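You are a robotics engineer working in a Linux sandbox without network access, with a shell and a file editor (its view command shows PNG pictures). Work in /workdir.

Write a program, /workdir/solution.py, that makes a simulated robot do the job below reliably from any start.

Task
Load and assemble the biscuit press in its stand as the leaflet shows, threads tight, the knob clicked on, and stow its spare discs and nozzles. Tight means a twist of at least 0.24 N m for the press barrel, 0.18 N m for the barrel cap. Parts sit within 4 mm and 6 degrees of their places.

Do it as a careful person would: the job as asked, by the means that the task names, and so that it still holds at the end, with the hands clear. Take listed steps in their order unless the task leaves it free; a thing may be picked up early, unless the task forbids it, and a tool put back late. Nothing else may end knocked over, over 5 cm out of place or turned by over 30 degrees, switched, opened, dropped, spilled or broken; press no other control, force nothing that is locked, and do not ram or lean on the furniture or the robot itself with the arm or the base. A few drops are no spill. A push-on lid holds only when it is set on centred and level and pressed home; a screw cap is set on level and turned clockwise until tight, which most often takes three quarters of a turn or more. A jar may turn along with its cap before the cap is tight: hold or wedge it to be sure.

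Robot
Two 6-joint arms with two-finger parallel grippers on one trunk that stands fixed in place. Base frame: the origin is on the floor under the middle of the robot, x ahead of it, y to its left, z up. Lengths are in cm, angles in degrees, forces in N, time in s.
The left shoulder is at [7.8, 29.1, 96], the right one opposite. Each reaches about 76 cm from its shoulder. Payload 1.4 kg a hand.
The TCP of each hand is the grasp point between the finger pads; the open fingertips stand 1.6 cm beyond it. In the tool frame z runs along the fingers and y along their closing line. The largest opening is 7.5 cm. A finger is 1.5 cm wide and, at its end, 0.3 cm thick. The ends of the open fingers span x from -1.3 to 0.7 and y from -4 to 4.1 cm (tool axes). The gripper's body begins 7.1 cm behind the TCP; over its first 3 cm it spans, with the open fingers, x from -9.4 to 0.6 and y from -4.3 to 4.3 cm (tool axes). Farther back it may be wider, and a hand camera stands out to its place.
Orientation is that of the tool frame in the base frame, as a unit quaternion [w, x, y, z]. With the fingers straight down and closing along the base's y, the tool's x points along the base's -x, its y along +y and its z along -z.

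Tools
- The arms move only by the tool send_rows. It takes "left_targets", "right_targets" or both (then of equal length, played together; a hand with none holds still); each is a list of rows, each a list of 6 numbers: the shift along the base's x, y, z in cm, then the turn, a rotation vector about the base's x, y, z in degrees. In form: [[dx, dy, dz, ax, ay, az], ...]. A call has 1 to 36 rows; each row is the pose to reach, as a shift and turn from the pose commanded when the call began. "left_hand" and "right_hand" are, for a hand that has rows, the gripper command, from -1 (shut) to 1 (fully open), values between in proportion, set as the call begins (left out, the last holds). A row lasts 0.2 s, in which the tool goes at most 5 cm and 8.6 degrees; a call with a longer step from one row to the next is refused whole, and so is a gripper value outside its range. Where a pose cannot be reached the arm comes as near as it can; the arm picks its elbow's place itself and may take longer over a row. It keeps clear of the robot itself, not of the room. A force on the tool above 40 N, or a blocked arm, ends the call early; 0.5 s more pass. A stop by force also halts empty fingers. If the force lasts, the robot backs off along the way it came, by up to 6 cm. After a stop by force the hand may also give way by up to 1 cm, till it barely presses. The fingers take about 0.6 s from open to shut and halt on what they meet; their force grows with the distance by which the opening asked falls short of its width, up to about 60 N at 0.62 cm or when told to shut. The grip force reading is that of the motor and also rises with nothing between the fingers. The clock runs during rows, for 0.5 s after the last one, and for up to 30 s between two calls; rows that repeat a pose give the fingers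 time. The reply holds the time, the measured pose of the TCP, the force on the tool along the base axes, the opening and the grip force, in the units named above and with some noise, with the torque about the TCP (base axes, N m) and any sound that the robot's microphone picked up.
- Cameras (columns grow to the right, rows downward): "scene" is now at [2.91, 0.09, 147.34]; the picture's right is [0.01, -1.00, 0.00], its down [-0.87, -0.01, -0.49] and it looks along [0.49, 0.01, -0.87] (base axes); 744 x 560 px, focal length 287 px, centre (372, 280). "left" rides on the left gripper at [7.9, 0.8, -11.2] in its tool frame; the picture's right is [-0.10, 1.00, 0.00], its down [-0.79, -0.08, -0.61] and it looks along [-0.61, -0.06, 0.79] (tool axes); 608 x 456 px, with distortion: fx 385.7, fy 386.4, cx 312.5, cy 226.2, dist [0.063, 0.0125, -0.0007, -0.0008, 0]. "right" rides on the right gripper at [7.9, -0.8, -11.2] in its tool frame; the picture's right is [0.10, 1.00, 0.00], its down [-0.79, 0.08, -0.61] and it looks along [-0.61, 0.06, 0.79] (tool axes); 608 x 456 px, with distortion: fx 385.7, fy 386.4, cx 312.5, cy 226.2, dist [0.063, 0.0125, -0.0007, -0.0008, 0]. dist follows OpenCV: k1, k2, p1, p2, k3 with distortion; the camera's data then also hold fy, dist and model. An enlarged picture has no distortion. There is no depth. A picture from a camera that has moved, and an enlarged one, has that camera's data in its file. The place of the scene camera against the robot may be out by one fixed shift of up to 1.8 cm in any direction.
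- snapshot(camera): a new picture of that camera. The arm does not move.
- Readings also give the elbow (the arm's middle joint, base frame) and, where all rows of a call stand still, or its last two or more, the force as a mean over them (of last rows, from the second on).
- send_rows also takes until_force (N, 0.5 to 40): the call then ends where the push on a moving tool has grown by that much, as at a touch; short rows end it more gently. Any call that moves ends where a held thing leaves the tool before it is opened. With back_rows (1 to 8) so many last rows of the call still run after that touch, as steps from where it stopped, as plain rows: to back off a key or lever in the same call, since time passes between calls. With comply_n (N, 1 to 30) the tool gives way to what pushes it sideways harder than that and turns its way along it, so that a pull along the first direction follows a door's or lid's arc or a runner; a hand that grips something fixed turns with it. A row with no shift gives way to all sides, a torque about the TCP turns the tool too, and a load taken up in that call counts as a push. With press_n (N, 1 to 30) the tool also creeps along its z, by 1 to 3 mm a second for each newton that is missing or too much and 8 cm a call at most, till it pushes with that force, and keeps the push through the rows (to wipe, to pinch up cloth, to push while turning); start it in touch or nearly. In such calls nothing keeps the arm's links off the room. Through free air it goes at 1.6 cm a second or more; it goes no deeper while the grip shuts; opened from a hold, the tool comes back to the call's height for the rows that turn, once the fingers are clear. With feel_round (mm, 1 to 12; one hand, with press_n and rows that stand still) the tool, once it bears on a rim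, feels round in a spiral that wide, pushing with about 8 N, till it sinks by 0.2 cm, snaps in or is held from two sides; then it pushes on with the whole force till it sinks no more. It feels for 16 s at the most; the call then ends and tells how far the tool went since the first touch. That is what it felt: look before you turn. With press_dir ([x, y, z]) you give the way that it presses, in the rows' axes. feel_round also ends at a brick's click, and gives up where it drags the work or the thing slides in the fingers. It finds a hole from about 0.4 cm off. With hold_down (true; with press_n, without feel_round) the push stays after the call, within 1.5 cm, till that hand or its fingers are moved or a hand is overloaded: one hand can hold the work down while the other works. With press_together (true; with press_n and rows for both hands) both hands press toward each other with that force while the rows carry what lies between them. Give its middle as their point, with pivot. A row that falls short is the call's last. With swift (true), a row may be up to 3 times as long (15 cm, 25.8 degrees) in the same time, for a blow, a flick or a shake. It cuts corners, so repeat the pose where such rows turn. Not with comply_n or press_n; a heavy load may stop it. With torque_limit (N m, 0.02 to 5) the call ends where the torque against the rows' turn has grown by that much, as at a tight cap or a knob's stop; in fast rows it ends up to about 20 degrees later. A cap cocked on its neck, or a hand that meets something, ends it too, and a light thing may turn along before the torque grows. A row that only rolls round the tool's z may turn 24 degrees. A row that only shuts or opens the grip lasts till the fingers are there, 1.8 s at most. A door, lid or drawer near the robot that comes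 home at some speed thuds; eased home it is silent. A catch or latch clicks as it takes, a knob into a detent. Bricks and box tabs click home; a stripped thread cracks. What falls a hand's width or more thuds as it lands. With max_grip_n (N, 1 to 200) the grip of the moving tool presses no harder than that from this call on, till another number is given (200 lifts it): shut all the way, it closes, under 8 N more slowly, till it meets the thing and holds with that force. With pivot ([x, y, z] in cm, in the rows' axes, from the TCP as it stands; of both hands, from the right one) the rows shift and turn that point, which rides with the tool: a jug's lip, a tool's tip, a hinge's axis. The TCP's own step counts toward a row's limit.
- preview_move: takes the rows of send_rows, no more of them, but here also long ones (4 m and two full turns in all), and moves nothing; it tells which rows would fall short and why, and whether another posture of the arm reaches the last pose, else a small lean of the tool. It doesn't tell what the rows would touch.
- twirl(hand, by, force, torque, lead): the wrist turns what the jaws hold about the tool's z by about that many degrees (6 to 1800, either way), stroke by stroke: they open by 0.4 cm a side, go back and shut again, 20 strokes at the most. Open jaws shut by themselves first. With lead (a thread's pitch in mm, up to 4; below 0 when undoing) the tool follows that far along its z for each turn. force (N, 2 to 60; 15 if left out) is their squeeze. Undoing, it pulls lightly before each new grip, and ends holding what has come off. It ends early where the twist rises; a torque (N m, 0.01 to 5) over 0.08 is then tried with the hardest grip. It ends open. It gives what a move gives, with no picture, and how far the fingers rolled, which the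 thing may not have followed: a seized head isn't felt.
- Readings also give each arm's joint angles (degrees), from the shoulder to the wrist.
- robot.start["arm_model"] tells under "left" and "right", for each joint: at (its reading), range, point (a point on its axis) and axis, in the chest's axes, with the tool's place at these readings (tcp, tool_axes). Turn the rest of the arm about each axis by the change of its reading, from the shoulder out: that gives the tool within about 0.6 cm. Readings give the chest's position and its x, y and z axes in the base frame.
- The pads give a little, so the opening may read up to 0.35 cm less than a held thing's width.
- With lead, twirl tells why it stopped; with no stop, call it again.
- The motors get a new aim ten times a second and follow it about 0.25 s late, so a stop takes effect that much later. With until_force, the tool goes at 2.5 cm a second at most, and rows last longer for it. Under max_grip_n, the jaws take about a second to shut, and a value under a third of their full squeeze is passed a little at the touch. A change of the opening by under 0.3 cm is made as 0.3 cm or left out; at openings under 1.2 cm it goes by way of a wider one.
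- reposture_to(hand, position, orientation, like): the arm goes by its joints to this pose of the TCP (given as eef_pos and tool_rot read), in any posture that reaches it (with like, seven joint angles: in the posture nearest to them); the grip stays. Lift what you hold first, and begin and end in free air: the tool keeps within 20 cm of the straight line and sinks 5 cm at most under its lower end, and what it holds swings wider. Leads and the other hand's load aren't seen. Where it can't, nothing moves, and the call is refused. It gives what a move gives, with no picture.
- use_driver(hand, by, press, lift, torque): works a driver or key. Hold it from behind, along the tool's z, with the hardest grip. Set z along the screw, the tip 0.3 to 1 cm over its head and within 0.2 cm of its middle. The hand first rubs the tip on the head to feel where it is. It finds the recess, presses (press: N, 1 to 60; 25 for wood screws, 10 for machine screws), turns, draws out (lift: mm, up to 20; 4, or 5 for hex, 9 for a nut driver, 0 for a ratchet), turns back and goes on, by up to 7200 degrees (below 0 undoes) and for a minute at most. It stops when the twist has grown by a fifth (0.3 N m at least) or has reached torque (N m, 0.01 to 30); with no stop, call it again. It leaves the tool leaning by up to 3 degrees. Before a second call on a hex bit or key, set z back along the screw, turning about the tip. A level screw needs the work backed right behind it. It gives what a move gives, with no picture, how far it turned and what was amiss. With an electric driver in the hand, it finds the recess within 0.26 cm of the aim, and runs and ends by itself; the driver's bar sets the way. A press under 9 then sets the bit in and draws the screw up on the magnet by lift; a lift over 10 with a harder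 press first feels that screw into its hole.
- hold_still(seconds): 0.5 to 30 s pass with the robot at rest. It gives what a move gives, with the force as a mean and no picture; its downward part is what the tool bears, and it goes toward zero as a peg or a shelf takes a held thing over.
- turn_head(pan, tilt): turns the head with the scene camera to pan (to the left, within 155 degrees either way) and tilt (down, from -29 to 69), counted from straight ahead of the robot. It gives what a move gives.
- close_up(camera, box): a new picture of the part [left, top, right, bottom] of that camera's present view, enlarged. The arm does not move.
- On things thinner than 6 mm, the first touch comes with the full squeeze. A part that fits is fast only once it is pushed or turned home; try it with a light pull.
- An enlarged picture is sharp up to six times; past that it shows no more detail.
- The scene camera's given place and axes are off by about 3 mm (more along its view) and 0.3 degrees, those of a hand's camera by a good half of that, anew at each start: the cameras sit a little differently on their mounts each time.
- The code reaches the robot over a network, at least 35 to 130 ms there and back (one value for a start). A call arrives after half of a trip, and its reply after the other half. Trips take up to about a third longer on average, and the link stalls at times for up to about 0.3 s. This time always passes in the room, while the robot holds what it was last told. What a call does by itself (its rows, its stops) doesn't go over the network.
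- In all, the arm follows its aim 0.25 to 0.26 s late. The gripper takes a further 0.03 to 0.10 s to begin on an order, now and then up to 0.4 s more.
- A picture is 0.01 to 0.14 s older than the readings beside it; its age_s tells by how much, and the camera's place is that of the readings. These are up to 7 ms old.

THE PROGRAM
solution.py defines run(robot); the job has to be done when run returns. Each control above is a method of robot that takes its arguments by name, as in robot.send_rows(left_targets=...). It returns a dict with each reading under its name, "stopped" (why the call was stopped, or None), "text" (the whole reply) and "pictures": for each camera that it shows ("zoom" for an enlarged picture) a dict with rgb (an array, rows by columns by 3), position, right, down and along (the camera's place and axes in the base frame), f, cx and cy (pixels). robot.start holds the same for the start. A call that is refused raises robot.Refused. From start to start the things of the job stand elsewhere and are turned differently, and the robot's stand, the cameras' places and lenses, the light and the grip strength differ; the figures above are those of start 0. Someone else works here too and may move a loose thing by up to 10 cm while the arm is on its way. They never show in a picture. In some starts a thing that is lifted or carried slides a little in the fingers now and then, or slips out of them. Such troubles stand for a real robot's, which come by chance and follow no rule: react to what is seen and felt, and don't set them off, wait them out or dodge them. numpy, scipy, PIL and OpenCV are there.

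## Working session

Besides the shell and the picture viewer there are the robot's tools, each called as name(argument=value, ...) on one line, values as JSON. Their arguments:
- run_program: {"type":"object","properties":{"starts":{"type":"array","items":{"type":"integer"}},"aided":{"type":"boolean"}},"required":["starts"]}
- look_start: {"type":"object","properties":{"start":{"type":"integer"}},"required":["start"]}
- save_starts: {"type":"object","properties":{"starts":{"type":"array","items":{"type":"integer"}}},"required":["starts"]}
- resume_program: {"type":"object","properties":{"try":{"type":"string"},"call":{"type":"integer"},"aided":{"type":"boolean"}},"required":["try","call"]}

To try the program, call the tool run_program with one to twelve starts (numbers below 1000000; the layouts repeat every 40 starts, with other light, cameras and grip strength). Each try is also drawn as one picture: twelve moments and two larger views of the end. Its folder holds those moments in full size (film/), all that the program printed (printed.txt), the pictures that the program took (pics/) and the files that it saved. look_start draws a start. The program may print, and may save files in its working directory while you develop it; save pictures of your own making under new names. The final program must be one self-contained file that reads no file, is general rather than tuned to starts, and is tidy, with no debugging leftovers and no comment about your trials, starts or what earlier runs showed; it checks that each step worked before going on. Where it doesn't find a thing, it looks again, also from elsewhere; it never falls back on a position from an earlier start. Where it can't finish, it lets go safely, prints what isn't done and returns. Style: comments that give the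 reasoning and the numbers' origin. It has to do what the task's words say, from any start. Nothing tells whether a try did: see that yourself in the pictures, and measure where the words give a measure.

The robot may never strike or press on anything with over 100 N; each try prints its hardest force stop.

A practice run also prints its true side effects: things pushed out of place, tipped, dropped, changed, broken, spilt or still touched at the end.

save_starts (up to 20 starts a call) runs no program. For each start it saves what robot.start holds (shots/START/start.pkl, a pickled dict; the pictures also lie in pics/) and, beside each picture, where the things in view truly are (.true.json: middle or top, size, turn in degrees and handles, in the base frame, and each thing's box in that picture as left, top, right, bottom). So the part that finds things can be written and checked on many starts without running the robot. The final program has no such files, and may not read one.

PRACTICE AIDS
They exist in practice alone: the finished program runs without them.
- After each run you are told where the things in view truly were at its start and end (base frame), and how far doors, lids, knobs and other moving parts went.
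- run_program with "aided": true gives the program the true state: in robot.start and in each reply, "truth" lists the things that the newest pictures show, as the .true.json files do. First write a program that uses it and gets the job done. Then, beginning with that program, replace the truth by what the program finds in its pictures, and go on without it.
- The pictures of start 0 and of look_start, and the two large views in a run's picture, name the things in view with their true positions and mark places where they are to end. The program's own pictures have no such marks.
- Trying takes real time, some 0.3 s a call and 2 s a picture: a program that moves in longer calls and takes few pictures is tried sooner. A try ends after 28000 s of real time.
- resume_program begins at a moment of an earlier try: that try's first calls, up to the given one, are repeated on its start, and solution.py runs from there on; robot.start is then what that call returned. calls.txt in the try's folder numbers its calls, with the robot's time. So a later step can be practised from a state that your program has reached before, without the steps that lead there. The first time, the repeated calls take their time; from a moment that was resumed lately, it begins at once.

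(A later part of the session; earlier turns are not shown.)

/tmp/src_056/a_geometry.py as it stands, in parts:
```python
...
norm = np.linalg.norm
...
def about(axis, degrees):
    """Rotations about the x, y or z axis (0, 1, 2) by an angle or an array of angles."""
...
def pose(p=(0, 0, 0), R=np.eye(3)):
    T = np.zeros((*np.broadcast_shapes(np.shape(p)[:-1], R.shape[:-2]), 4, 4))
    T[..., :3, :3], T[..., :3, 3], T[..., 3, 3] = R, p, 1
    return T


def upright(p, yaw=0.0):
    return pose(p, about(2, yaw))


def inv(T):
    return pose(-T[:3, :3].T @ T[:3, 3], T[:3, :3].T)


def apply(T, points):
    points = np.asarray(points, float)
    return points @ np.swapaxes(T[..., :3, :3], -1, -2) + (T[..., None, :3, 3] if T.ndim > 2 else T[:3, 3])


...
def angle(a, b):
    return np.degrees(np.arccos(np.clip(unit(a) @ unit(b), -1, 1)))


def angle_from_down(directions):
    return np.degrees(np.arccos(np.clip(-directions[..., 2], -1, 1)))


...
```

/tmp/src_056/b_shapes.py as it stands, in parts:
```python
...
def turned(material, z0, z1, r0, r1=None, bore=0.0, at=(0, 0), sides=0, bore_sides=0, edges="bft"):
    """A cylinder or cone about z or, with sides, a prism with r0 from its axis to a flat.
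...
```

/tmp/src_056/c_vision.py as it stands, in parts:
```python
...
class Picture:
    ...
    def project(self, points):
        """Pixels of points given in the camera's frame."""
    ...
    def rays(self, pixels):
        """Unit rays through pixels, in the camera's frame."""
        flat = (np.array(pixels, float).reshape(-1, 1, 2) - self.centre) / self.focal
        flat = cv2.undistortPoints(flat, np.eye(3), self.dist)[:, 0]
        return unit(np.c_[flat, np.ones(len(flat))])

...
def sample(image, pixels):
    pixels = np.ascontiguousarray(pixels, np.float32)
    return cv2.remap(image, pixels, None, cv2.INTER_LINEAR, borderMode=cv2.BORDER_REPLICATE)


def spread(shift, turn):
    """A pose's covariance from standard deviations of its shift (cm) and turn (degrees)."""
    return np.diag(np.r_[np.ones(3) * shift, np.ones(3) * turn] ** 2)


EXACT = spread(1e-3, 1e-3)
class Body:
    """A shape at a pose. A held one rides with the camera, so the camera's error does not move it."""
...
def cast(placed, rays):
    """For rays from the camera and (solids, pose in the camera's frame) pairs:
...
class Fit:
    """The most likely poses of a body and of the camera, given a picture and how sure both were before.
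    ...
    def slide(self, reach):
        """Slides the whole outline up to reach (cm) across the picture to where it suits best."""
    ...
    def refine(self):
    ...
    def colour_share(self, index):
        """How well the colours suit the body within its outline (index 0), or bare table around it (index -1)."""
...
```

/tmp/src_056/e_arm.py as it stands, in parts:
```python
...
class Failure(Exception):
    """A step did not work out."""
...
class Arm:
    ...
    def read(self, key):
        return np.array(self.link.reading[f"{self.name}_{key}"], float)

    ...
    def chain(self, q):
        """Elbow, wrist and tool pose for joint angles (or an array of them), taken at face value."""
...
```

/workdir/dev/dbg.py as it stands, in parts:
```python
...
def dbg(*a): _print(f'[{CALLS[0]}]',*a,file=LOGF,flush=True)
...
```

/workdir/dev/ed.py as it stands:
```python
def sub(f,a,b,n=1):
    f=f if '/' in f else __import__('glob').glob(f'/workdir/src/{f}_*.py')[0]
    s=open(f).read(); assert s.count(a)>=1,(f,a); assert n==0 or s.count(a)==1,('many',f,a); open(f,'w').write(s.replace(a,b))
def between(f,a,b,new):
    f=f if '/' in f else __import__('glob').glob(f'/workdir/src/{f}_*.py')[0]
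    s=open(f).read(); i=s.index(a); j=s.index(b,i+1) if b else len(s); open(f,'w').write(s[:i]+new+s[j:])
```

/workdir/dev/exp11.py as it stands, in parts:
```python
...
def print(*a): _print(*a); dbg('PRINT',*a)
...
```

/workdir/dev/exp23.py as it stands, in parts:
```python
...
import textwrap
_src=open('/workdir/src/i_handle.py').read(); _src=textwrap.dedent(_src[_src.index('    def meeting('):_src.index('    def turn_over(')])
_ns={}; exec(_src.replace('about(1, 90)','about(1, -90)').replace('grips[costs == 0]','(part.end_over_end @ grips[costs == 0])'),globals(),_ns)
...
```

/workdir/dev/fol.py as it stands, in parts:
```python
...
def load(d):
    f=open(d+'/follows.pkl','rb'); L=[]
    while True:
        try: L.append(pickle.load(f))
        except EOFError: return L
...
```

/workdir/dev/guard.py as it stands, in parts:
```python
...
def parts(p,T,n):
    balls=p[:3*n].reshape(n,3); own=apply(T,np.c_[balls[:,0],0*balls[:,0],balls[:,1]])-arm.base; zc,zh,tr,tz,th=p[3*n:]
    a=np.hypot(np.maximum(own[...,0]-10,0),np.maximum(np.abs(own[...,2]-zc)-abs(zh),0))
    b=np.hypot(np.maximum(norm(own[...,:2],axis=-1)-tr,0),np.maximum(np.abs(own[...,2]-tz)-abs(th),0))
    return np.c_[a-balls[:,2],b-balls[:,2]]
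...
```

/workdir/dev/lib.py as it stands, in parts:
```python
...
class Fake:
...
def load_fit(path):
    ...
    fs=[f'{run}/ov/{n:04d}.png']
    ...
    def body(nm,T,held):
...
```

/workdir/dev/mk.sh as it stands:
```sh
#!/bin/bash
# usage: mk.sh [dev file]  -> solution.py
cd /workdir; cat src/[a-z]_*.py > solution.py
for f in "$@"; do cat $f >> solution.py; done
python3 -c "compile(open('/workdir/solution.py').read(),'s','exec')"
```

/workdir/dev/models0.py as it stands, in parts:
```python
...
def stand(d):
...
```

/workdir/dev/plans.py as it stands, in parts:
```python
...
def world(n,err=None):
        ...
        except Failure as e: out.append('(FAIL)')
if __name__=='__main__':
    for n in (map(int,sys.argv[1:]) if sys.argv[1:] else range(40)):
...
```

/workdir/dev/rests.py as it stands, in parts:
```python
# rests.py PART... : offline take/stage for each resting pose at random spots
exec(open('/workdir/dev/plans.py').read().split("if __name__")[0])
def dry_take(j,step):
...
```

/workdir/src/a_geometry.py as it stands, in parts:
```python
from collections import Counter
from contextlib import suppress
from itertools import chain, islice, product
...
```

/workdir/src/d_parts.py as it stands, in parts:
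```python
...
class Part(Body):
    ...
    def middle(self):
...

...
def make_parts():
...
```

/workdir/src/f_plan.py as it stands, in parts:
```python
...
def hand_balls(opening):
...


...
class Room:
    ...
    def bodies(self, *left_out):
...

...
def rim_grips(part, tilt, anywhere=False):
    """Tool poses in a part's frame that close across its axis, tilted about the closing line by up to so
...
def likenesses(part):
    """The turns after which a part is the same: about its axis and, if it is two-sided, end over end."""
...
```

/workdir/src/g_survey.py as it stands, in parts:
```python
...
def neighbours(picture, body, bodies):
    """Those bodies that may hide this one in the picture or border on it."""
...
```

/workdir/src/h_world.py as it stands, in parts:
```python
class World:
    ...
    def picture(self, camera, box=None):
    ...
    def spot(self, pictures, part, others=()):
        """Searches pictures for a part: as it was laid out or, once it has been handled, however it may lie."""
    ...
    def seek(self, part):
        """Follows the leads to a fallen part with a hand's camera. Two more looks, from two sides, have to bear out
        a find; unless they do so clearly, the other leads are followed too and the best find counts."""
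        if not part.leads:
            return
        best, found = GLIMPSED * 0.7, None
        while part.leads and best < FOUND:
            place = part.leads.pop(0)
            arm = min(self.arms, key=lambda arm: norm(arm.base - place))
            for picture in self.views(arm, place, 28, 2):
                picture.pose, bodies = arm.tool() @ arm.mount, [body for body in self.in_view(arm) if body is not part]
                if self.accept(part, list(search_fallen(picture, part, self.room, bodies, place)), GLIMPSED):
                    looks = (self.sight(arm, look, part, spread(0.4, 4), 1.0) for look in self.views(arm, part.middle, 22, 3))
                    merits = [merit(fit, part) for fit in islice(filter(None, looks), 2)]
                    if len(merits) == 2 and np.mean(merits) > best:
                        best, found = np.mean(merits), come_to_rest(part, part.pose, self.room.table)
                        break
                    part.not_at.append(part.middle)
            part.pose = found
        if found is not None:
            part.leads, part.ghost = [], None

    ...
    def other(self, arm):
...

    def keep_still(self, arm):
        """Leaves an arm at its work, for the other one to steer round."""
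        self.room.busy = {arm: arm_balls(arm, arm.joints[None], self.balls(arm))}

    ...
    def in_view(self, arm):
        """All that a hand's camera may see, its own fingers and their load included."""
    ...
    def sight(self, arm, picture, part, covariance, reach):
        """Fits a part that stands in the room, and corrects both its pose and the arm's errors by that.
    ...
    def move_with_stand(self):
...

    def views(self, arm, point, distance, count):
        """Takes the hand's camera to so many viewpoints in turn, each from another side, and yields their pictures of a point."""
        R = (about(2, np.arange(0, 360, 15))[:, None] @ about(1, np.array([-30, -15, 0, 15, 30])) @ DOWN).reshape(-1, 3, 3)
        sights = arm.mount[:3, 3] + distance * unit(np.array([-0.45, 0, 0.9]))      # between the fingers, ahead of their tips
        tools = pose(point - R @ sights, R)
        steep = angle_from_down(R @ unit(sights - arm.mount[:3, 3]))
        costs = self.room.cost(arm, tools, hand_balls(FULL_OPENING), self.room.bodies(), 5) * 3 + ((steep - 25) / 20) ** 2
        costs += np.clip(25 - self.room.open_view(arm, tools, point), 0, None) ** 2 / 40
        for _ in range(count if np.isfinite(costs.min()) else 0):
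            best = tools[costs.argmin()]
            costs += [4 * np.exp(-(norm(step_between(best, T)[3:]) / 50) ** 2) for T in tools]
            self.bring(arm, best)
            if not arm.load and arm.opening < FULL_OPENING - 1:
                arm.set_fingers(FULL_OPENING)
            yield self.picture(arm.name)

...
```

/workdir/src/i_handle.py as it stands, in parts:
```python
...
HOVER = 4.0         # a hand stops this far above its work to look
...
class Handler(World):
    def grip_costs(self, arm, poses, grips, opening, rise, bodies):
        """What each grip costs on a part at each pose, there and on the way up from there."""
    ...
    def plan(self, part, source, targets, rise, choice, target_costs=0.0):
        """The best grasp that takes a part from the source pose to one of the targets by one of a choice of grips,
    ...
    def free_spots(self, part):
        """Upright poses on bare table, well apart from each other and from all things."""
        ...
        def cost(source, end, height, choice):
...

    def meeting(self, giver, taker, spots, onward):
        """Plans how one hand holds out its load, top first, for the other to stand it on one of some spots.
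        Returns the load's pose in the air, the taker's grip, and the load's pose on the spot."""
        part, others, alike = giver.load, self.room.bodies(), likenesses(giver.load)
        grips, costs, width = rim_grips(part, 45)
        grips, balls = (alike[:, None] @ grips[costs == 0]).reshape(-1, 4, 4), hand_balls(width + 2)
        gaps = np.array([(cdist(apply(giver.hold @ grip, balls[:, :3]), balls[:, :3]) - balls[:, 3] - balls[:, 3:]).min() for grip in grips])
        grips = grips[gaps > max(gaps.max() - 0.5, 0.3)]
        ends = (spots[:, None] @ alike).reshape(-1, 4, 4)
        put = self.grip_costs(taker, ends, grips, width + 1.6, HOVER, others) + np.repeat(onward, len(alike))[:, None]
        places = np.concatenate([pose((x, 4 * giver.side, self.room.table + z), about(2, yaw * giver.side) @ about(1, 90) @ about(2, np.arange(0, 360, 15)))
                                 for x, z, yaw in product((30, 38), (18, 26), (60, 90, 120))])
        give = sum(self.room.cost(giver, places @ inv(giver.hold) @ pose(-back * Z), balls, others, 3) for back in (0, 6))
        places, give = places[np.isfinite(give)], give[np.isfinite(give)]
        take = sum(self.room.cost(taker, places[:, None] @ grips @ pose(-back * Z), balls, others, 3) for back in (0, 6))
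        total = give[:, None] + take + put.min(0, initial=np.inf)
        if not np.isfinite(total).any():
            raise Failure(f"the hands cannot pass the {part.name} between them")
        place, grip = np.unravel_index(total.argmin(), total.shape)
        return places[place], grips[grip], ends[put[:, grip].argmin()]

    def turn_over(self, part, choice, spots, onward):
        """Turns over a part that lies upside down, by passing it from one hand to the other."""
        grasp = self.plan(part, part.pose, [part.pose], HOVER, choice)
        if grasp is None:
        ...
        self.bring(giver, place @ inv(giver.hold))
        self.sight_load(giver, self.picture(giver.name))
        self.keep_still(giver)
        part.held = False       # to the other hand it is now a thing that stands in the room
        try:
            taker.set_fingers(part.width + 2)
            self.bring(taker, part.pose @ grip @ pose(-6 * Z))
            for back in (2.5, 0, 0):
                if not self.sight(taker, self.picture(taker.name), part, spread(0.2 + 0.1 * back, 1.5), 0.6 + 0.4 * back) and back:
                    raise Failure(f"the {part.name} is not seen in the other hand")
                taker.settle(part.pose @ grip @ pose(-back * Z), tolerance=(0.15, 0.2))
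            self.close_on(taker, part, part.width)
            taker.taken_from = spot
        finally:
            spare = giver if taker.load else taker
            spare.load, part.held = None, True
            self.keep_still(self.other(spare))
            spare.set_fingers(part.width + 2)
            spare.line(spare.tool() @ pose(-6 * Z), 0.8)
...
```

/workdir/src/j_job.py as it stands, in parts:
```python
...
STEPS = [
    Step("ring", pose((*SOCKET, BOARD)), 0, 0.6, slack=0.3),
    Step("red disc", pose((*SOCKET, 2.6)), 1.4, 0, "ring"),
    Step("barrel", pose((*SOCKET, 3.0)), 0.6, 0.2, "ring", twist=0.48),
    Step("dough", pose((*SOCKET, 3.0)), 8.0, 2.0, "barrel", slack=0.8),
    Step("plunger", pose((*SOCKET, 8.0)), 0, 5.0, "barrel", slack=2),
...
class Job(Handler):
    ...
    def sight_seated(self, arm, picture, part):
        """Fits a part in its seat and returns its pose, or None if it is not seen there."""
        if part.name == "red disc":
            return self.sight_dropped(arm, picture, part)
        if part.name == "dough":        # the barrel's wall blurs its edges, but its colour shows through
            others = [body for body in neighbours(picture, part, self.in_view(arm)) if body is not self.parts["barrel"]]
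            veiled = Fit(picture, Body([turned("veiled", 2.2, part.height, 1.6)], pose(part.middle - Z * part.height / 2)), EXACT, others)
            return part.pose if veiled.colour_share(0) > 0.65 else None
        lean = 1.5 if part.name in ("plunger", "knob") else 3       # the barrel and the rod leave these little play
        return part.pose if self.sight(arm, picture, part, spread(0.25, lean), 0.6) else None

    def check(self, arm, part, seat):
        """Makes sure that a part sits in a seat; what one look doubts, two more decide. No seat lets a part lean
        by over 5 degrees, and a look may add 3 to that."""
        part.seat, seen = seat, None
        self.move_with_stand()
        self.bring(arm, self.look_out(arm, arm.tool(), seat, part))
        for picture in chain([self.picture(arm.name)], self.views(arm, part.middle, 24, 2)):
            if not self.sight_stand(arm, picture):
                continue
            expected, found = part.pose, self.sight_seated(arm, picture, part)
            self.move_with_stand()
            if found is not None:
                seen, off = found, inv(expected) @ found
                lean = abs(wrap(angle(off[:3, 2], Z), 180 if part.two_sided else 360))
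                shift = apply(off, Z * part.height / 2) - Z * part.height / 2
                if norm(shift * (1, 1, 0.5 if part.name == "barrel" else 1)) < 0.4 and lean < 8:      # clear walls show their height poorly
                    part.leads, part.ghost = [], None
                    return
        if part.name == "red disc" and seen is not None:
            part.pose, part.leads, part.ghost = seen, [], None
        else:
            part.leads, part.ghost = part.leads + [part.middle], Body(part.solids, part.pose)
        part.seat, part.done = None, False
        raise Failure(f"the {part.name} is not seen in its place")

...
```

```bash
cd /workdir; python3 - <<'EOF'
exec(open('/workdir/dev/ed.py').read())
between('i','''    def meeting(self''','''    def turn_over(''','''    def meeting(self, giver, taker, spots, onward):
        """Plans how one hand holds out its load, top first, for the other to stand it on one of some spots.
        Returns the load's pose in the air, the taker's grip, and the load's pose on the spot."""
        part, others, alike = giver.load, self.room.bodies(), likenesses(giver.load)
        grips, costs, width = rim_grips(part, 45)
        grips, balls, ends = grips[costs == 0], hand_balls(width + 2), (spots[:, None] @ alike).reshape(-1, 4, 4)
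        put = self.grip_costs(taker, ends, grips, width + 1.6, HOVER, others) + np.repeat(onward, len(alike))[:, None]
        # The taker's fingers have to pass between the giver's.
        gaps = np.array([[(cdist(apply(giver.hold @ spin @ grip, balls[:, :3]), balls[:, :3]) - balls[:, 3] - balls[:, 3:]).min()
                          for grip in grips] for spin in alike])
        spin, grip = np.nonzero((gaps > 0.3) & (gaps > gaps.max(0) - 0.3))
        holds = alike[spin] @ grips[grip]
        places = np.concatenate([pose((x, 4 * giver.side, self.room.table + z), about(2, yaw * giver.side) @ about(1, 90)) @ upright((0, 0, 0), np.arange(0, 360, 15))
                                 for x, z, yaw in product((30, 38), (18, 26), (60, 90, 120))])
        total = 1 / gaps[spin, grip] + put.min(0)[grip]
        for back in (pose(), pose(-6 * Z)):
            total = total + self.room.cost(giver, places @ inv(giver.hold) @ back, balls, others, 3)[:, None]
            total += self.room.cost(taker, places[:, None] @ holds @ back, balls, others, 3)
        if not np.isfinite(total).any():
            raise Failure(f"the hands cannot pass the {part.name} between them")
        place, k = np.unravel_index(total.argmin(), total.shape)
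        return places[place], holds[k], ends[put[:, grip[k]].argmin()] @ inv(alike[spin[k]])

''')
sub('i','''                if not self.sight(taker, self.picture(taker.name), part, spread(0.2 + 0.1 * back, 1.5), 0.6 + 0.4 * back) and back:
                    raise Failure(f"the {part.name} is not seen in the other hand")
''','''                self.sight(taker, self.picture(taker.name), part, spread(0.2 + 0.1 * back, 1.5), 0.6 + 0.2 * back)
''')
EOF
cat > /tmp/meet2.py <<'EOF'
exec(open('/workdir/dev/plans.py').read().split("if __name__")[0])
for n in (0,3,12):
  for name in ('cap','ring','knob'):
    j=world(n); p=j.parts[name]; step=[s for s in STEPS if s.name==name][0]
    for s in STEPS[:STEPS.index(step)]: j.parts[s.name].seat=s.seat
    j.move_with_stand(); p.pose=upright((*p.middle[:2],j.room.table),17)@p.end_over_end; p.laid_out=None
    spots=j.free_spots(p); t=time.time(); out=[]
    G=rim_grips(p,172.5,anywhere=True)[0]
    g=j.plan(p,p.pose,[p.pose],HOVER,rim_grips(p,172.5,anywhere=True)); p.held=True
    if g is None: print('no pick at',p.middle)
    for a in j.arms:
      for k in (1,3,5,41,43,45):
        a.load=p; a.hold=inv(G[k])
        try:
            H,g2,e=j.meeting(a,j.other(a),np.array(spots),np.zeros(len(spots)))
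            out.append(f"{angle_from_down((H@G[k])[:3,2]):.0f}/{angle_from_down((H@g2)[:3,2]):.0f}/{angle_from_down((e@g2)[:3,2]):.0f}")
        except Failure as e: out.append('FAIL')
    print(n,name,*out,f'{(time.time()-t)/12:.1f}s each',flush=True)
EOF
timeout 570 python3 /tmp/meet2.py
```

```text
0 cap 83/76/15 64/76/23 69/71/23 60/74/23 69/74/23 86/76/15 83/76/15 64/76/23 69/71/23 60/74/23 69/74/23 86/76/15 0.3s each
0 ring 79/76/15 61/74/23 60/76/15 47/74/23 61/74/23 86/76/15 79/76/15 61/74/23 60/76/15 47/74/23 61/74/23 86/76/15 0.2s each
0 knob 83/76/15 69/69/30 69/71/23 60/74/23 69/74/23 86/76/15 83/76/15 69/69/30 69/71/23 60/74/23 69/74/23 86/76/15 0.3s each
3 cap 83/76/15 64/76/23 52/76/23 60/74/23 69/74/23 86/76/15 83/76/15 64/76/23 52/76/23 60/74/23 69/74/23 86/76/15 0.3s each
3 ring 79/76/15 61/74/23 60/76/15 47/74/23 61/74/23 86/76/15 79/76/15 61/74/23 60/76/15 47/74/23 61/74/23 86/76/15 0.2s each
3 knob 83/76/15 69/69/30 60/78/15 60/74/23 69/74/23 86/76/15 83/76/15 69/69/30 60/74/23 60/74/23 69/74/23 86/76/15 0.3s each
12 cap 83/76/15 64/76/23 69/71/23 60/74/23 69/74/23 86/76/15 83/76/15 64/76/23 69/71/23 60/74/23 69/74/23 86/76/15 0.3s each
no pick at [70.94 19.57 74.22]
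12 ring 79/76/15 61/74/23 60/76/15 47/74/23 61/74/23 86/76/15 79/76/15 61/74/23 60/76/15 47/74/23 61/74/23 86/76/15 0.2s each
12 knob 83/76/15 76/64/30 69/71/23 60/74/23 69/74/23 86/76/15 83/76/15 69/69/30 69/71/23 60/74/23 69/74/23 86/76/15 0.4s each
```

```bash
cd /workdir; python3 - <<'EOF'
exec(open('/workdir/dev/ed.py').read())
sub('a','''from collections import Counter
''','''"""Loads and assembles a biscuit press in its stand, in the order of its leaflet.

The head camera finds the parts. From then on the hands' cameras guide every grip and every
placing, by fitting models of the parts to the edges in their pictures; the same fits correct
the arms' joint readings. Each step ends with a check. After a mishap the hands are freed,
the part is searched for, and the step is done again.
"""

from collections import Counter
''')
EOF
dev/mk.sh; cp -r src /tmp/src_061
```

```text
(no output)
```

run_program(starts=[49])

```text
start 49: the program ran to its end; ended at 1872 s after 550 calls; force stops 0; side effects: none; picture: runs/061_start49/film.png
truly, at the start (base frame, cm): press stand middle [44.6, -1.9, 74.9], turned -80.0 degrees; six-sided end ring middle [29.5, 21.8, 73.8], turned 70.0 degrees; pattern disc middle [42.0, -18.1, 75.4], turned -87.0 degrees; pattern disc middle [44.4, -25.3, 76.4], turned -87.0 degrees; pattern disc middle [40.1, -25.5, 76.4], turned -87.0 degrees; chilled dough roll middle [29.1, 10.0, 75.9], turned 93.0 degrees; plunger middle [47.8, 24.3, 77.6], turned 13.0 degrees; piping nozzle middle [30.6, -7.6, 74.9], turned -70.0 degrees; piping nozzle middle [25.8, -15.2, 74.9], turned 140.0 degrees; press barrel middle [40.6, 19.6, 75.3], turned 91.0 degrees; barrel cap middle [31.3, 34.1, 73.7], turned 106.0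 degrees; plunger knob middle [33.6, 0.5, 74.4], turned -49.0 degrees; drying block middle [42.2, -21.9, 74.4], turned -87.0 degrees; saucer middle [29.1, 10.0, 73.6], turned 93.0 degrees; leaflet middle [63.8, -1.4, 86.3], turned -89.0 degrees; pineapple biscuit middle [27.3, 48.6, 74.5], turned -70.0 degrees
truly, at the end (base frame, cm): press stand middle [44.6, -1.9, 74.9], turned -80.0 degrees; six-sided end ring middle [43.5, 3.8, 76.0], turned 40.0 degrees; pattern disc middle [43.5, 3.9, 75.8], turned -51.0 degrees; pattern disc middle [44.4, -25.3, 76.4], turned -87.0 degrees; pattern disc middle [40.1, -25.5, 76.4], turned -87.0 degrees; chilled dough roll middle [43.6, 3.9, 78.5], turned 65.0 degrees; plunger middle [47.8, 24.3, 77.6], turned 13.0 degrees; piping nozzle middle [30.6, -7.6, 74.9], turned -70.0 degrees; piping nozzle middle [25.8, -15.2, 74.9], turned 140.0 degrees; press barrel middle [43.5, 3.8, 81.0], turned -168.0 degrees; barrel cap middle [31.3, 34.1, 73.7], turned 106.0 degrees; plunger knob middle [33.6, 0.5, 74.4], turned -49.0 degrees; pineapple biscuit middle [27.3, 48.6, 74.5], turned -70.0 degrees; pineapple biscuit middle [27.3, 54.5, 74.5], turned -110.0 degrees; pineapple biscuit middle [33.2, 48.6, 74.5], turned 170.0 degrees; pineapple biscuit middle [33.2, 54.5, 74.5], turned 130.0 degrees
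At the dough: the dough is not seen in its place.
At the dough: the dough is nowhere to be seen.
At the dough: the dough is nowhere to be seen.
At the dough: the dough is nowhere to be seen.
At the dough: the dough is nowhere to be seen.
At the dough: the dough is nowhere to be seen.
Not done: dough, plunger, cap, knob, blue disc, yellow disc, first nozzle, second nozzle.
```

```bash
cd /workdir; ls runs/061_start49/pics | wc -l; ls runs/061_start49/pics | sed -n 1,400p | grep png | tr '\n' ' ' | cut -c1-2500; grep -n snapshot runs/061_start49/calls.txt | awk '{print $1}' | cut -d: -f2 | tr '\n' ' '; cat dev/mont.py
```

```text
322
000_left.png 000_right.png 000_scene.png 007_scene.png 008_zoom.png 009_zoom.png 010_zoom.png 011_zoom.png 014_left.png 017_left.png 021_right.png 024_right.png 031_left.png 035_left.png 043_left.png 047_left.png 061_left.png 064_left.png 072_right.png 076_right.png 086_right.png 089_right.png 095_right.png 101_right.png 110_left.png 113_left.png 119_left.png 127_left.png 140_left.png 143_left.png 150_left.png 152_left.png 153_left.png 163_left.png 171_left.png 175_left.png 178_left.png 191_left.png 199_left.png 207_left.png 215_left.png 223_left.png 233_left.png 242_left.png 247_left.png 252_left.png 262_left.png 266_left.png 279_left.png 282_left.png 285_left.png 288_left.png 293_zoom.png 294_zoom.png 295_zoom.png 296_zoom.png 297_left.png 300_left.png 302_left.png 306_left.png 309_left.png 311_left.png 314_left.png 316_left.png 319_left.png 321_left.png 326_right.png 329_left.png 333_right.png 336_left.png 339_right.png 342_left.png 346_right.png 349_left.png 352_right.png 356_left.png 359_right.png 362_left.png 366_right.png 369_left.png 372_right.png 376_zoom.png 377_zoom.png 378_zoom.png 379_zoom.png 384_left.png 387_right.png 390_left.png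 394_right.png 397_left.png 400_right.png 403_left.png 407_right.png 410_left.png 413_right.png 416_left.png 419_right.png 423_left.png 426_right.png 429_left.png 432_right.png 437_zoom.png 438_zoom.png 439_zoom.png 440_zoom.png 444_left.png 447_right.png 451_left.png 454_right.png 457_left.png 460_right.png 463_left.png 467_right.png 470_left.png 473_right.png 476_left.png 479_right.png 483_left.png 486_right.png 489_left.png 492_right.png 496_zoom.png 497_zoom.png 498_zoom.png 499_zoom.png 504_left.png 507_right.png 510_left.png 513_right.png 517_left.png 520_right.png 523_left.png 526_right.png 529_left.png 532_right.png 535_left.png 539_right.png 542_left.png 545_right.png 548_left.png 551_right.png 555_zoom.png 556_zoom.png 557_zoom.png 558_zoom.png 563_left.png 566_right.png 569_left.png 572_right.png 575_left.png 578_right.png 582_left.png 585_right.png 588_left.png 591_right.png 594_left.png 597_right.png 600_left.png 604_right.png 607_left.png 610_right.png 
6 12 14 17 19 25 28 34 37 48 51 57 60 68 71 76 81 88 91 96 103 114 117 123 125 126 135 142 145 148 160 167 174 181 188 197 205 210 215 224 228 240 243 246 248 257 259 261 265 267 269 271 273 275 277 281 284 287 290 293 296 299 302 305 308 311 314 317 320 323 334 337 340 343 346 349 352 355 358 361 364 367 370 373 376 379 390 393 396 399 402 405 408 411 414 417 420 423 426 429 432 435 446 449 452 455 458 461 464 467 470 473 476 479 482 485 488 491 502 505 508 511 514 517 520 523 526 529 532 535 538 541 544 547 import sys,cv2,numpy as np,glob
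def mont(files,cols,w,out='/workdir/view/m.png'):
    ims=[]
    for f in files:
        im=cv2.imread(f) if isinstance(f,str) else np.ascontiguousarray(f[...,::-1])
        im=cv2.resize(im,(w,w*3//4),interpolation=cv2.INTER_AREA)
        if isinstance(f,str): cv2.putText(im,f.split('/')[-1][:-4],(3,12),0,0.45,(0,255,255),1)
        ims.append(im)
    while len(ims)%cols: ims.append(np.zeros_like(ims[0]))
    cv2.imwrite(out,np.vstack([np.hstack(ims[i:i+cols]) for i in range(0,len(ims),cols)]))
if __name__=='__main__':
    d=glob.glob(f'/workdir/runs/{int(sys.argv[1]):03d}_*')[0]
    fs=[sorted(glob.glob(f'{d}/pics/{int(n):03d}_*.png'))[-1] for n in sys.argv[4:]]
    mont(fs,int(sys.argv[2]),int(sys.argv[3]))
```

```bash
cd /workdir; python3 dev/mont.py 61 3 520 266 279 282 285 288 297; cat src/c_vision.py | sed -n 1,140p
```

```text
# ---------------------------------------------------------------------------
# Vision. A part's model is projected into a picture and moved until its edges
# lie on edges of the picture that have the right colours on both sides.
# ---------------------------------------------------------------------------

# Hue as (log R/G, log B/G) less that of the table top, which takes out the light's and the
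# camera's cast; then the spread toward grey, where glare and shade move it, and across that.
GREY = (0.11, 0.03)
HUES = {
    "table": ((0.0, 0.0), 0.05, 0.05),
    "wood": ((0.32, -0.32), 0.145, 0.06),
    "grey": ((0.09, 0.04), 0.07, 0.06),
    "white": ((0.12, 0.01), 0.06, 0.06),
    "glass": ((0.08, 0.04), 0.07, 0.05),
    "steel": ((0.02, 0.0), 0.13, 0.10),
    "teal": ((-0.78, 0.06), 0.33, 0.09),
    "red": ((1.05, -0.1), 0.38, 0.18),
    "dough": ((0.23, -0.5), 0.15, 0.065),
    "veiled": ((0.195, -0.33), 0.14, 0.035),        # dough, bare or behind the barrel's wall
    "yellow": ((0.27, -1.15), 0.35, 0.12),
    "blue": ((-0.26, 0.48), 0.24, 0.11),
}


def camera_pose(shot):
    axes = np.array([shot["right"], shot["down"], shot["along"]]).T
    return pose(shot["position"], Rotation.from_matrix(axes).as_matrix())


class Picture:
    def __init__(self, shot, table_hue=None, shrink=1):
        self.shot, self.pose = shot, camera_pose(shot)
        self.focal = np.array([shot["f"], shot.get("fy", shot["f"])]) / shrink
        self.centre = np.array([shot["cx"], shot["cy"]]) / shrink - 0.5     # pixel indices count from its middle
        self.dist = np.array(shot.get("dist", np.zeros(5)), float)
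        rgb = cv2.resize(np.asarray(shot["rgb"], np.float32), None, fx=1 / shrink, fy=1 / shrink, interpolation=cv2.INTER_AREA)
        self.rgb = cv2.GaussianBlur(rgb, (0, 0), 0.8)
        self.size = np.array(self.rgb.shape[1::-1])
        logs = np.log(self.rgb + 6)
        hue = logs[..., [0, 2]] - logs[..., [1]]
        self.table_hue, table_light = self.balance(hue, logs[..., 1], table_hue)
        self.hue, self.light = hue - self.table_hue, logs[..., 1] - table_light
        self.maps, self.shrunk = {}, {1: self}

    @staticmethod
    def balance(hue, light, guess):
        """Hue and brightness of the table top: the pale green nearest to the guess, or the greenest one."""
        bright = light[::4, ::4] > np.percentile(light[::4, ::4], 90) - 0.8
        hue, light = hue[::4, ::4][bright], light[::4, ::4][bright]
        if guess is None:
            counts, edges, _ = np.histogram2d(*hue.T, bins=64, range=[(-0.32, 0.32)] * 2)
            counts = cv2.GaussianBlur(counts, (0, 0), 1.5)
            modes = np.argwhere((counts == cv2.dilate(counts, np.ones((5, 5)))) & (counts > 0.06 * counts.max()))
            guess = edges[modes[np.argmin(modes @ (2, 1))]] + 0.005
        for _ in range(4):
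            weight = np.exp(-0.5 * ((hue - guess) ** 2).sum(1) / 0.025 ** 2) + 1e-9
            guess = weight @ hue / weight.sum()
        return guess.astype(np.float32), float(weight @ light / weight.sum())

    def coarse(self, body):
        """This picture shrunk until the body is some 50 pixels across, for searching."""
        radius = np.ptp(body.corners, axis=0).max() / 2 * self.focal[0] / norm(body.pose[:3, 3] - self.pose[:3, 3])
        shrink = 4 if radius > 110 else 2 if radius > 45 else 1
        if shrink not in self.shrunk:
            self.shrunk[shrink] = Picture(self.shot, self.table_hue, shrink)
        self.shrunk[shrink].pose = self.pose
        return self.shrunk[shrink]

    def likeness(self, material):
        """How well each pixel's colour suits a material, from 0 to 1."""
        if material not in self.maps:
            if material == "black":
                like = np.clip((-0.3 - self.light) / 0.3, 0, 1) * (norm(self.hue - (0.17, 0.07), axis=2) < 0.3)
            elif material == "mirror":      # polished steel takes on any colour that is near it
                like = 0.6 + 0.4 * self.likeness("steel")
            elif material == "plastic":     # white, or dark grey in the hand's shadow
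                like = np.maximum(self.likeness("white"), 0.6 * np.clip((-0.45 - self.light) / 0.3, 0, 1) * (norm(self.hue - GREY, axis=2) < 0.25))
            elif material == "hollow":      # the inside of a nozzle is dark, unless light comes in from below
                like = 0.7 + 0.3 * self.likeness("black")
            elif material == "thread":      # white ridges on clear plastic: lighter than all that is near them
                lighter = cv2.GaussianBlur(self.light, (0, 0), 1) - cv2.GaussianBlur(self.light, (0, 0), 9)
                like = np.clip(lighter / 0.1, 0, 1) * (norm(self.hue - HUES["white"][0], axis=2) < 0.15)
            else:
                mean, along, across = HUES[material]
                a = unit(np.subtract(mean, GREY))
                off = (self.hue - np.float32(mean)) @ np.float32([a / along, [a[1] / across, -a[0] / across]]).T
                like = np.exp(-(off ** 2).sum(2) ** 2 / 16)
                if norm(mean) < 0.2:        # as neutral as the black fingers, but far brighter
                    like *= np.clip((self.light + (1.3 if material == "steel" else 0.9)) / 0.3, 0, 1)
                else:                       # deep shade has no hue to go by
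                    like = np.maximum(like, 0.5 * np.clip((-1.1 - self.light) / 0.4, 0, 1))
                if material == "white":
                    like *= np.clip(0.7 + self.light * 1.2, 0.7, 1)
            self.maps[material] = like.astype(np.float32)
        return self.maps[material]

    def project(self, points):
        """Pixels of points given in the camera's frame."""
        x, y = (points[..., :2] / np.maximum(points[..., 2:], 0.5)).T
        k1, k2, p1, p2, k3 = self.dist
        r2 = np.minimum(x * x + y * y, 2)
        scale = 1 + r2 * (k1 + r2 * (k2 + r2 * k3))
        return np.array([x * scale + 2 * p1 * x * y + p2 * (r2 + 2 * x * x),
                         y * scale + 2 * p2 * x * y + p1 * (r2 + 2 * y * y)]).T * self.focal + self.centre

    def pixel(self, points):
        return self.project(apply(inv(self.pose), points))

    def rays(self, pixels):
        """Unit rays through pixels, in the camera's frame."""
        flat = (np.array(pixels, float).reshape(-1, 1, 2) - self.centre) / self.focal
        flat = cv2.undistortPoints(flat, np.eye(3), self.dist)[:, 0]
        return unit(np.c_[flat, np.ones(len(flat))])

    def at_height(self, pixels, z):
        rays = self.rays(pixels) @ self.pose[:3, :3].T
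        return self.pose[:3, 3] + rays * (z - self.pose[2, 3]) / np.minimum(rays[:, 2:], -0.05)


def sample(image, pixels):
    pixels = np.ascontiguousarray(pixels, np.float32)
    return cv2.remap(image, pixels, None, cv2.INTER_LINEAR, borderMode=cv2.BORDER_REPLICATE)


def spread(shift, turn):
    """A pose's covariance from standard deviations of its shift (cm) and turn (degrees)."""
    return np.diag(np.r_[np.ones(3) * shift, np.ones(3) * turn] ** 2)


EXACT = spread(1e-3, 1e-3)


class Body:
    """A shape at a pose. A held one rides with the camera, so the camera's error does not move it."""

    def __init__(self, solids, T, held=False):
        self.solids, self.pose, self.held = solids, T, held
        self.corners = np.vstack([solid.corners for solid in solids])
```

View /workdir/view/m.png

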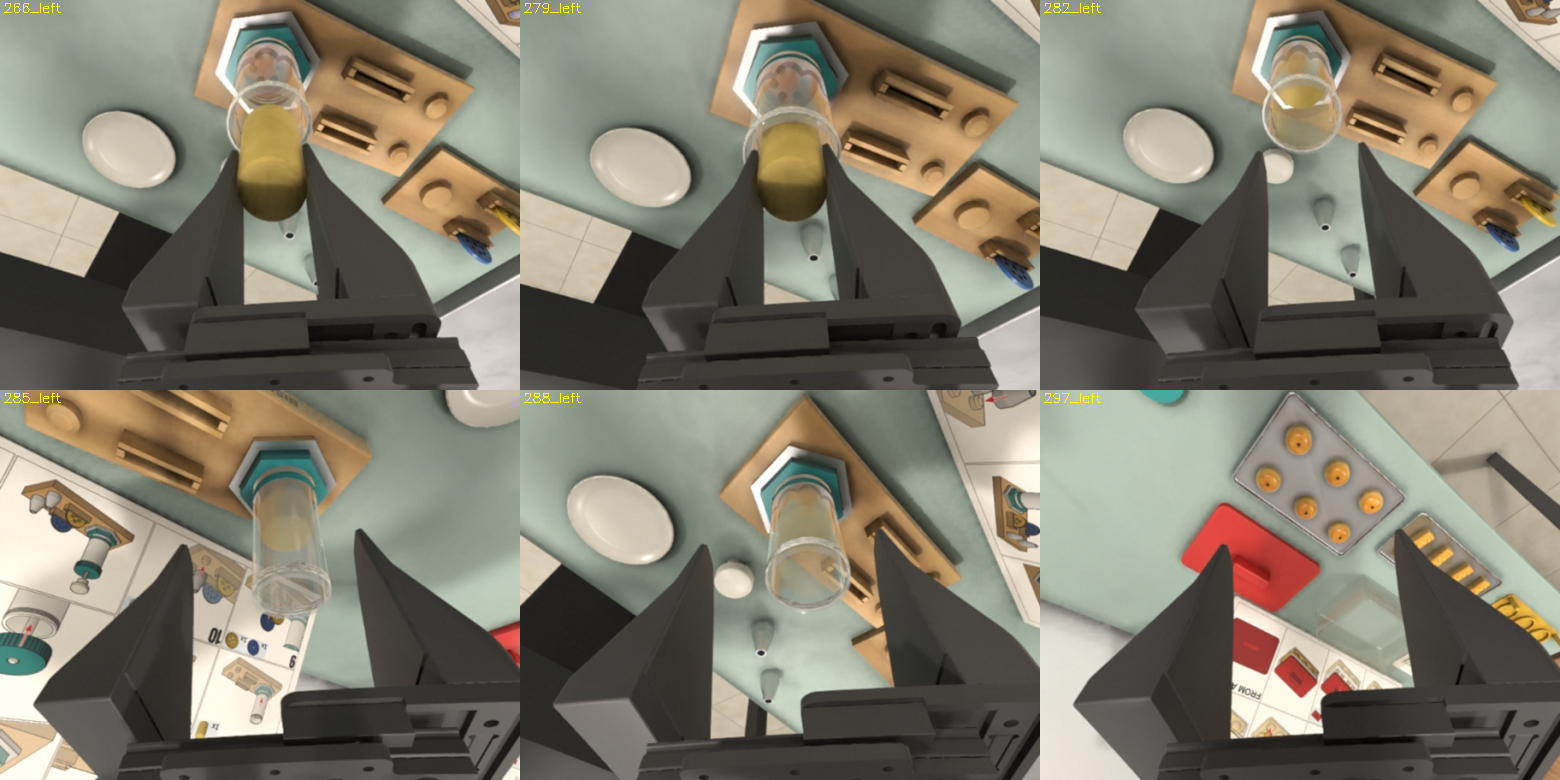

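```bash
cd /workdir; cat > /tmp/dchk.py <<'EOF'
exec(open('/workdir/dev/lib.py').read())
import re
def shares(pic,stand):
    P=make_parts(); P['stand'].pose=stand
    for s in STEPS[:4]: P[s.name].pose=stand@s.seat
    part=P['dough']; others=[P[n] for n in('stand','ring','red disc')]
    v=Fit(pic,Body([turned("veiled",2.2,part.height,1.6)],part.pose),EXACT,others)
    b=Fit(pic,part,EXACT,others+[P['barrel']])
    # mean hue in the veiled region
    placed=v.placed(); px=pic.project(apply(placed[0][1],v.body.corners)); g=np.stack(np.meshgrid(*np.linspace(px.min(0),px.max(0),22).T),-1).reshape(-1,2)
    own=cast(placed,pic.rays(g))[1]==0; h=np.median(sample(pic.hue,g[None,own])[0],0)
    placed=b.placed(); own=cast(placed,pic.rays(g))[1]==0; hb=np.median(sample(pic.hue,g[None,own])[0],0) if own.any() else np.zeros(2)
    return f'slant {angle(pic.pose[:3,3]-part.middle,Z):.0f} veiled {v.colour_share(0):.2f} {h} bare {b.colour_share(0):.2f} n={own.sum()} {hb}'
d='/workdir/runs/061_start49/pics/'
hue=None
for n in (14,247,282,285,288):
    shot=json.load(open(d+f'{n:03d}_left.json')); shot['rgb']=cv2.imread(d+f'{n:03d}_left.png')[...,::-1].copy()
    pic=Picture(shot,hue); hue=pic.table_hue if hue is None else hue
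    if n<200: continue
    st=make_parts()['stand']; st.pose=upright((44.6,-1.9,73),-80)
    f=Fit(pic,st,EXACT,[],spread(1.5,3)).slide(6).refine(); pic.pose=f.camera
    print(n,f'{f.score:.2f}',shares(pic,st.pose))
for f in sorted(glob.glob('/workdir/runs/05*/dbg.txt')):
    for m in re.finditer(r'\[(\d+)\] seated\? dough (\S+)',open(f).read()):
        p=f[:-7]+f'ov/{int(m.group(1)):04d}_0.pkl'
        try: dd,fit=load_fit(p)
        except Exception as e: continue
        fit.state=dd['state']; fit.picture.pose=fit.camera
        print(f[14:-8],m.group(1),m.group(2)[:4],shares(fit.picture,fit.pose))
EOF
python3 /tmp/dchk.py
```

```text
247 0.45 slant 49 veiled 0.60 [-0.41  0.03] bare 0.60 n=0 [0. 0.]
282 0.55 slant 18 veiled 0.64 [ 0.21 -0.25] bare 0.89 n=133 [ 0.23 -0.46]
285 0.51 slant 41 veiled 0.63 [ 0.15 -0.14] bare 0.60 n=0 [0. 0.]
288 0.34 slant 27 veiled 0.64 [ 0.13 -0.16] bare 0.60 n=5 [ 0.22 -0.2 ]
050_start0 261 (arr slant 15 veiled 0.69 [ 0.22 -0.41] bare 0.94 n=208 [ 0.22 -0.48]
050_start17 259 None slant 26 veiled 0.09 [ 0.14 -0.02] bare 0.37 n=14 [ 0.24 -0.16]
050_start17 261 None slant 27 veiled 0.08 [ 0.2  -0.06] bare 0.38 n=14 [ 0.23 -0.14]
050_start17 322 None slant 41 veiled 0.08 [ 0.14 -0.01] bare 0.60 n=0 [0. 0.]
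050_start17 324 None slant 2 veiled 0.30 [ 0.86 -0.03] bare 0.30 n=376 [ 0.85 -0.03]
050_start17 385 None slant 41 veiled 0.08 [ 0.15 -0.01] bare 0.60 n=0 [0. 0.]
050_start17 387 None slant 2 veiled 0.32 [ 0.85 -0.03] bare 0.32 n=377 [ 0.85 -0.04]
050_start17 448 None slant 41 veiled 0.08 [ 0.15 -0.01] bare 0.60 n=0 [0. 0.]
050_start17 450 None slant 2 veiled 0.32 [ 0.85 -0.03] bare 0.31 n=377 [ 0.85 -0.03]
050_start17 511 None slant 41 veiled 0.08 [ 0.15 -0.01] bare 0.60 n=0 [0. 0.]
050_start17 513 None slant 2 veiled 0.30 [ 0.84 -0.03] bare 0.31 n=377 [ 0.84 -0.03]
050_start19 277 (arr slant 3 veiled 0.80 [ 0.24 -0.51] bare 0.95 n=380 [ 0.24 -0.5 ]
050_start22 331 (arr slant 11 veiled 0.72 [ 0.22 -0.5 ] bare 0.97 n=280 [ 0.22 -0.51]
050_start31 256 None slant 19 veiled 0.57 [ 0.23 -0.26] bare 0.88 n=128 [ 0.23 -0.48]
050_start31 258 (arr slant 41 veiled 0.67 [ 0.14 -0.13] bare 0.60 n=0 [0. 0.]
050_start38 357 None slant 47 veiled 0.07 [0.1  0.02] bare 0.60 n=0 [0. 0.]
050_start38 359 None slant 42 veiled 0.09 [0.13 0.  ] bare 0.60 n=0 [0. 0.]
050_start38 361 (arr slant 3 veiled 0.76 [ 0.23 -0.52] bare 0.99 n=378 [ 0.23 -0.52]
052_start7 331 None slant 42 veiled 0.08 [ 0.14 -0.  ] bare 0.60 n=0 [0. 0.]
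052_start7 333 None slant 42 veiled 0.10 [0.12 0.01] bare 0.60 n=0 [0. 0.]
052_start7 471 (arr slant 7 veiled 0.83 [ 0.22 -0.5 ] bare 0.96 n=366 [ 0.22 -0.49]
056_start17 267 (arr slant 18 veiled 0.68 [ 0.23 -0.31] bare 0.89 n=136 [ 0.23 -0.47]
056_start20 281 (arr slant 14 veiled 0.74 [ 0.22 -0.4 ] bare 0.89 n=216 [ 0.22 -0.44]
056_start22 319 (arr slant 11 veiled 0.72 [ 0.22 -0.49] bare 0.95 n=287 [ 0.22 -0.5 ]
056_start38 341 (arr slant 49 veiled 0.72 [ 0.15 -0.14] bare 0.60 n=0 [0. 0.]
```

```bash
cd /workdir; python3 - <<'EOF'
exec(open('/workdir/dev/ed.py').read())
between('j','''        if part.name == "dough":        # the barrel's wall blurs''','''        lean = 1.5 if''','''        if part.name == "dough":        # the barrel's wall blurs its edges; its colour shows through the barrel's mouth
            return part.pose if Fit(picture, part, EXACT, neighbours(picture, part, self.in_view(arm))).colour_share(0) > 0.72 else None
''')
sub('j','''        for picture in chain([self.picture(arm.name)], self.views(arm, part.middle, 24, 2)):''','''        further = self.views(arm, part.middle, 28, 2, slant=0) if part.name == "dough" else self.views(arm, part.middle, 24, 2)
        for picture in chain([self.picture(arm.name)], further):''')
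sub('c','''    "veiled": ((0.195, -0.33), 0.14, 0.035),        # dough, bare or behind the barrel's wall
''','')
sub('h','''    def views(self, arm, point, distance, count):
        """Takes the hand's camera to so many viewpoints in turn, each from another side, and yields their pictures of a point."""''',
'''    def views(self, arm, point, distance, count, slant=25):
        """Takes the hand's camera to so many viewpoints in turn, each from another side and about slant degrees
        from straight above, and yields their pictures of a point."""''')
sub('h','''((steep - 25) / 20) ** 2''','''((steep - slant) / (10 + 0.4 * slant)) ** 2''')
EOF
cat > /tmp/vw.py <<'EOF'
exec(open('/workdir/dev/plans.py').read().split("if __name__")[0])
for n in range(40):
    try: j=world(n)
    except Exception as e: print(n,'x'); continue
    if j.stand.pose is None: continue
    for s in STEPS[:4]: j.parts[s.name].seat=s.seat
    j.move_with_stand(); p=j.parts['dough']; out=[]
    for a in j.arms:
        got=[]; j.bring=lambda arm,T: got.append(T); j.picture=lambda n:None
        list(j.views(a,p.middle,28,2,0)); out.append('/'.join(f'{angle((T@a.mount)[:3,3]-p.middle,Z):.0f}' for T in got))
    print(n,p.middle[:2].round(),*out,end=' | ')
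EOF
python3 /tmp/vw.py
```

```text
0 [48.  9.] 3/3 3/3 | 1 [51.  4.] 3/3 42/42 | 2 [49. 10.] 3/3 3/3 | 3 [35. -7.] 3/3 3/3 | 4 [50. 11.] 3/3 57/57 | 5 [39. 11.] 3/3 3/3 | 6 [50. 17.] 3/3 57/57 | 7 [50.  9.] 3/3 3/3 | 8 [ 46. -11.] 3/3 3/3 | 9 [45.  4.] 3/3 3/3 | 10 [41.  6.] 3/3 3/3 | 11 [45.  8.] 3/3 3/3 | 12 [53. -3.] 3/3 3/3 | 13 [46. -6.] 3/3 3/3 | 14 [46.  2.] 3/3 3/3 | 15 [46.  6.] 3/3 3/3 | 16 [39.  7.] 3/3 3/3 | 17 [46. 10.] 3/3 3/3 | 18 [45. -5.] 3/3 3/3 | 19 [31.  6.] 3/3 3/3 | 20 [49. 10.] 3/3 3/3 | 21 [41.  8.] 3/3 3/3 | 22 [48. -1.] 3/3 3/3 | 23 [50.  6.] 3/3 3/3 | 24 [49.  1.] 3/3 3/3 | 25 [40. -2.] 3/3 3/3 | 26 [51. 10.] 3/3 57/57 | 27 [48. -2.] 3/3 3/3 | 28 [ 46. -14.] 42/42 3/3 | 29 [45.  9.] 3/3 3/3 | 30 [46. -1.] 3/3 3/3 | 31 [39.  4.] 3/3 3/3 | 32 [31. -1.] 3/3 3/3 | 33 [36.  8.] 3/3 3/3 | 34 [44.  4.] 3/3 3/3 | 35 [36.  3.] 3/3 3/3 | 36 [50. -2.] 3/3 3/3 | 37 [49. -6.] 3/3 3/3 | 38 [53. -0.] 3/3 3/3 | 39 [45. -4.] 3/3 3/3 | 
```

```bash
cd /workdir; python3 - <<'EOF'
exec(open('/workdir/dev/ed.py').read())
sub('j','''        further = self.views(arm, part.middle, 28, 2, slant=0) if part.name == "dough" else self.views(arm, part.middle, 24, 2)
        for picture in chain([self.picture(arm.name)], further):''','''        near = self.nearer(part.middle)
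        further = self.views(near, part.middle, 28, 2, slant=0) if part.name == "dough" else self.views(near, part.middle, 24, 2)
        for arm, picture in zip((arm, near, near), chain([self.picture(arm.name)], further)):''')
sub('h','''            arm = min(self.arms, key=lambda arm: norm(arm.base - place))
''','''            arm = self.nearer(place)
''')
sub('h','''    def keep_still(self, arm):''','''    def nearer(self, point):
        return min(self.arms, key=lambda arm: norm(arm.base - point))

    def keep_still(self, arm):''')
EOF
dev/mk.sh dev/dbg.py dev/exp11.py
```

```text
(no output)
```

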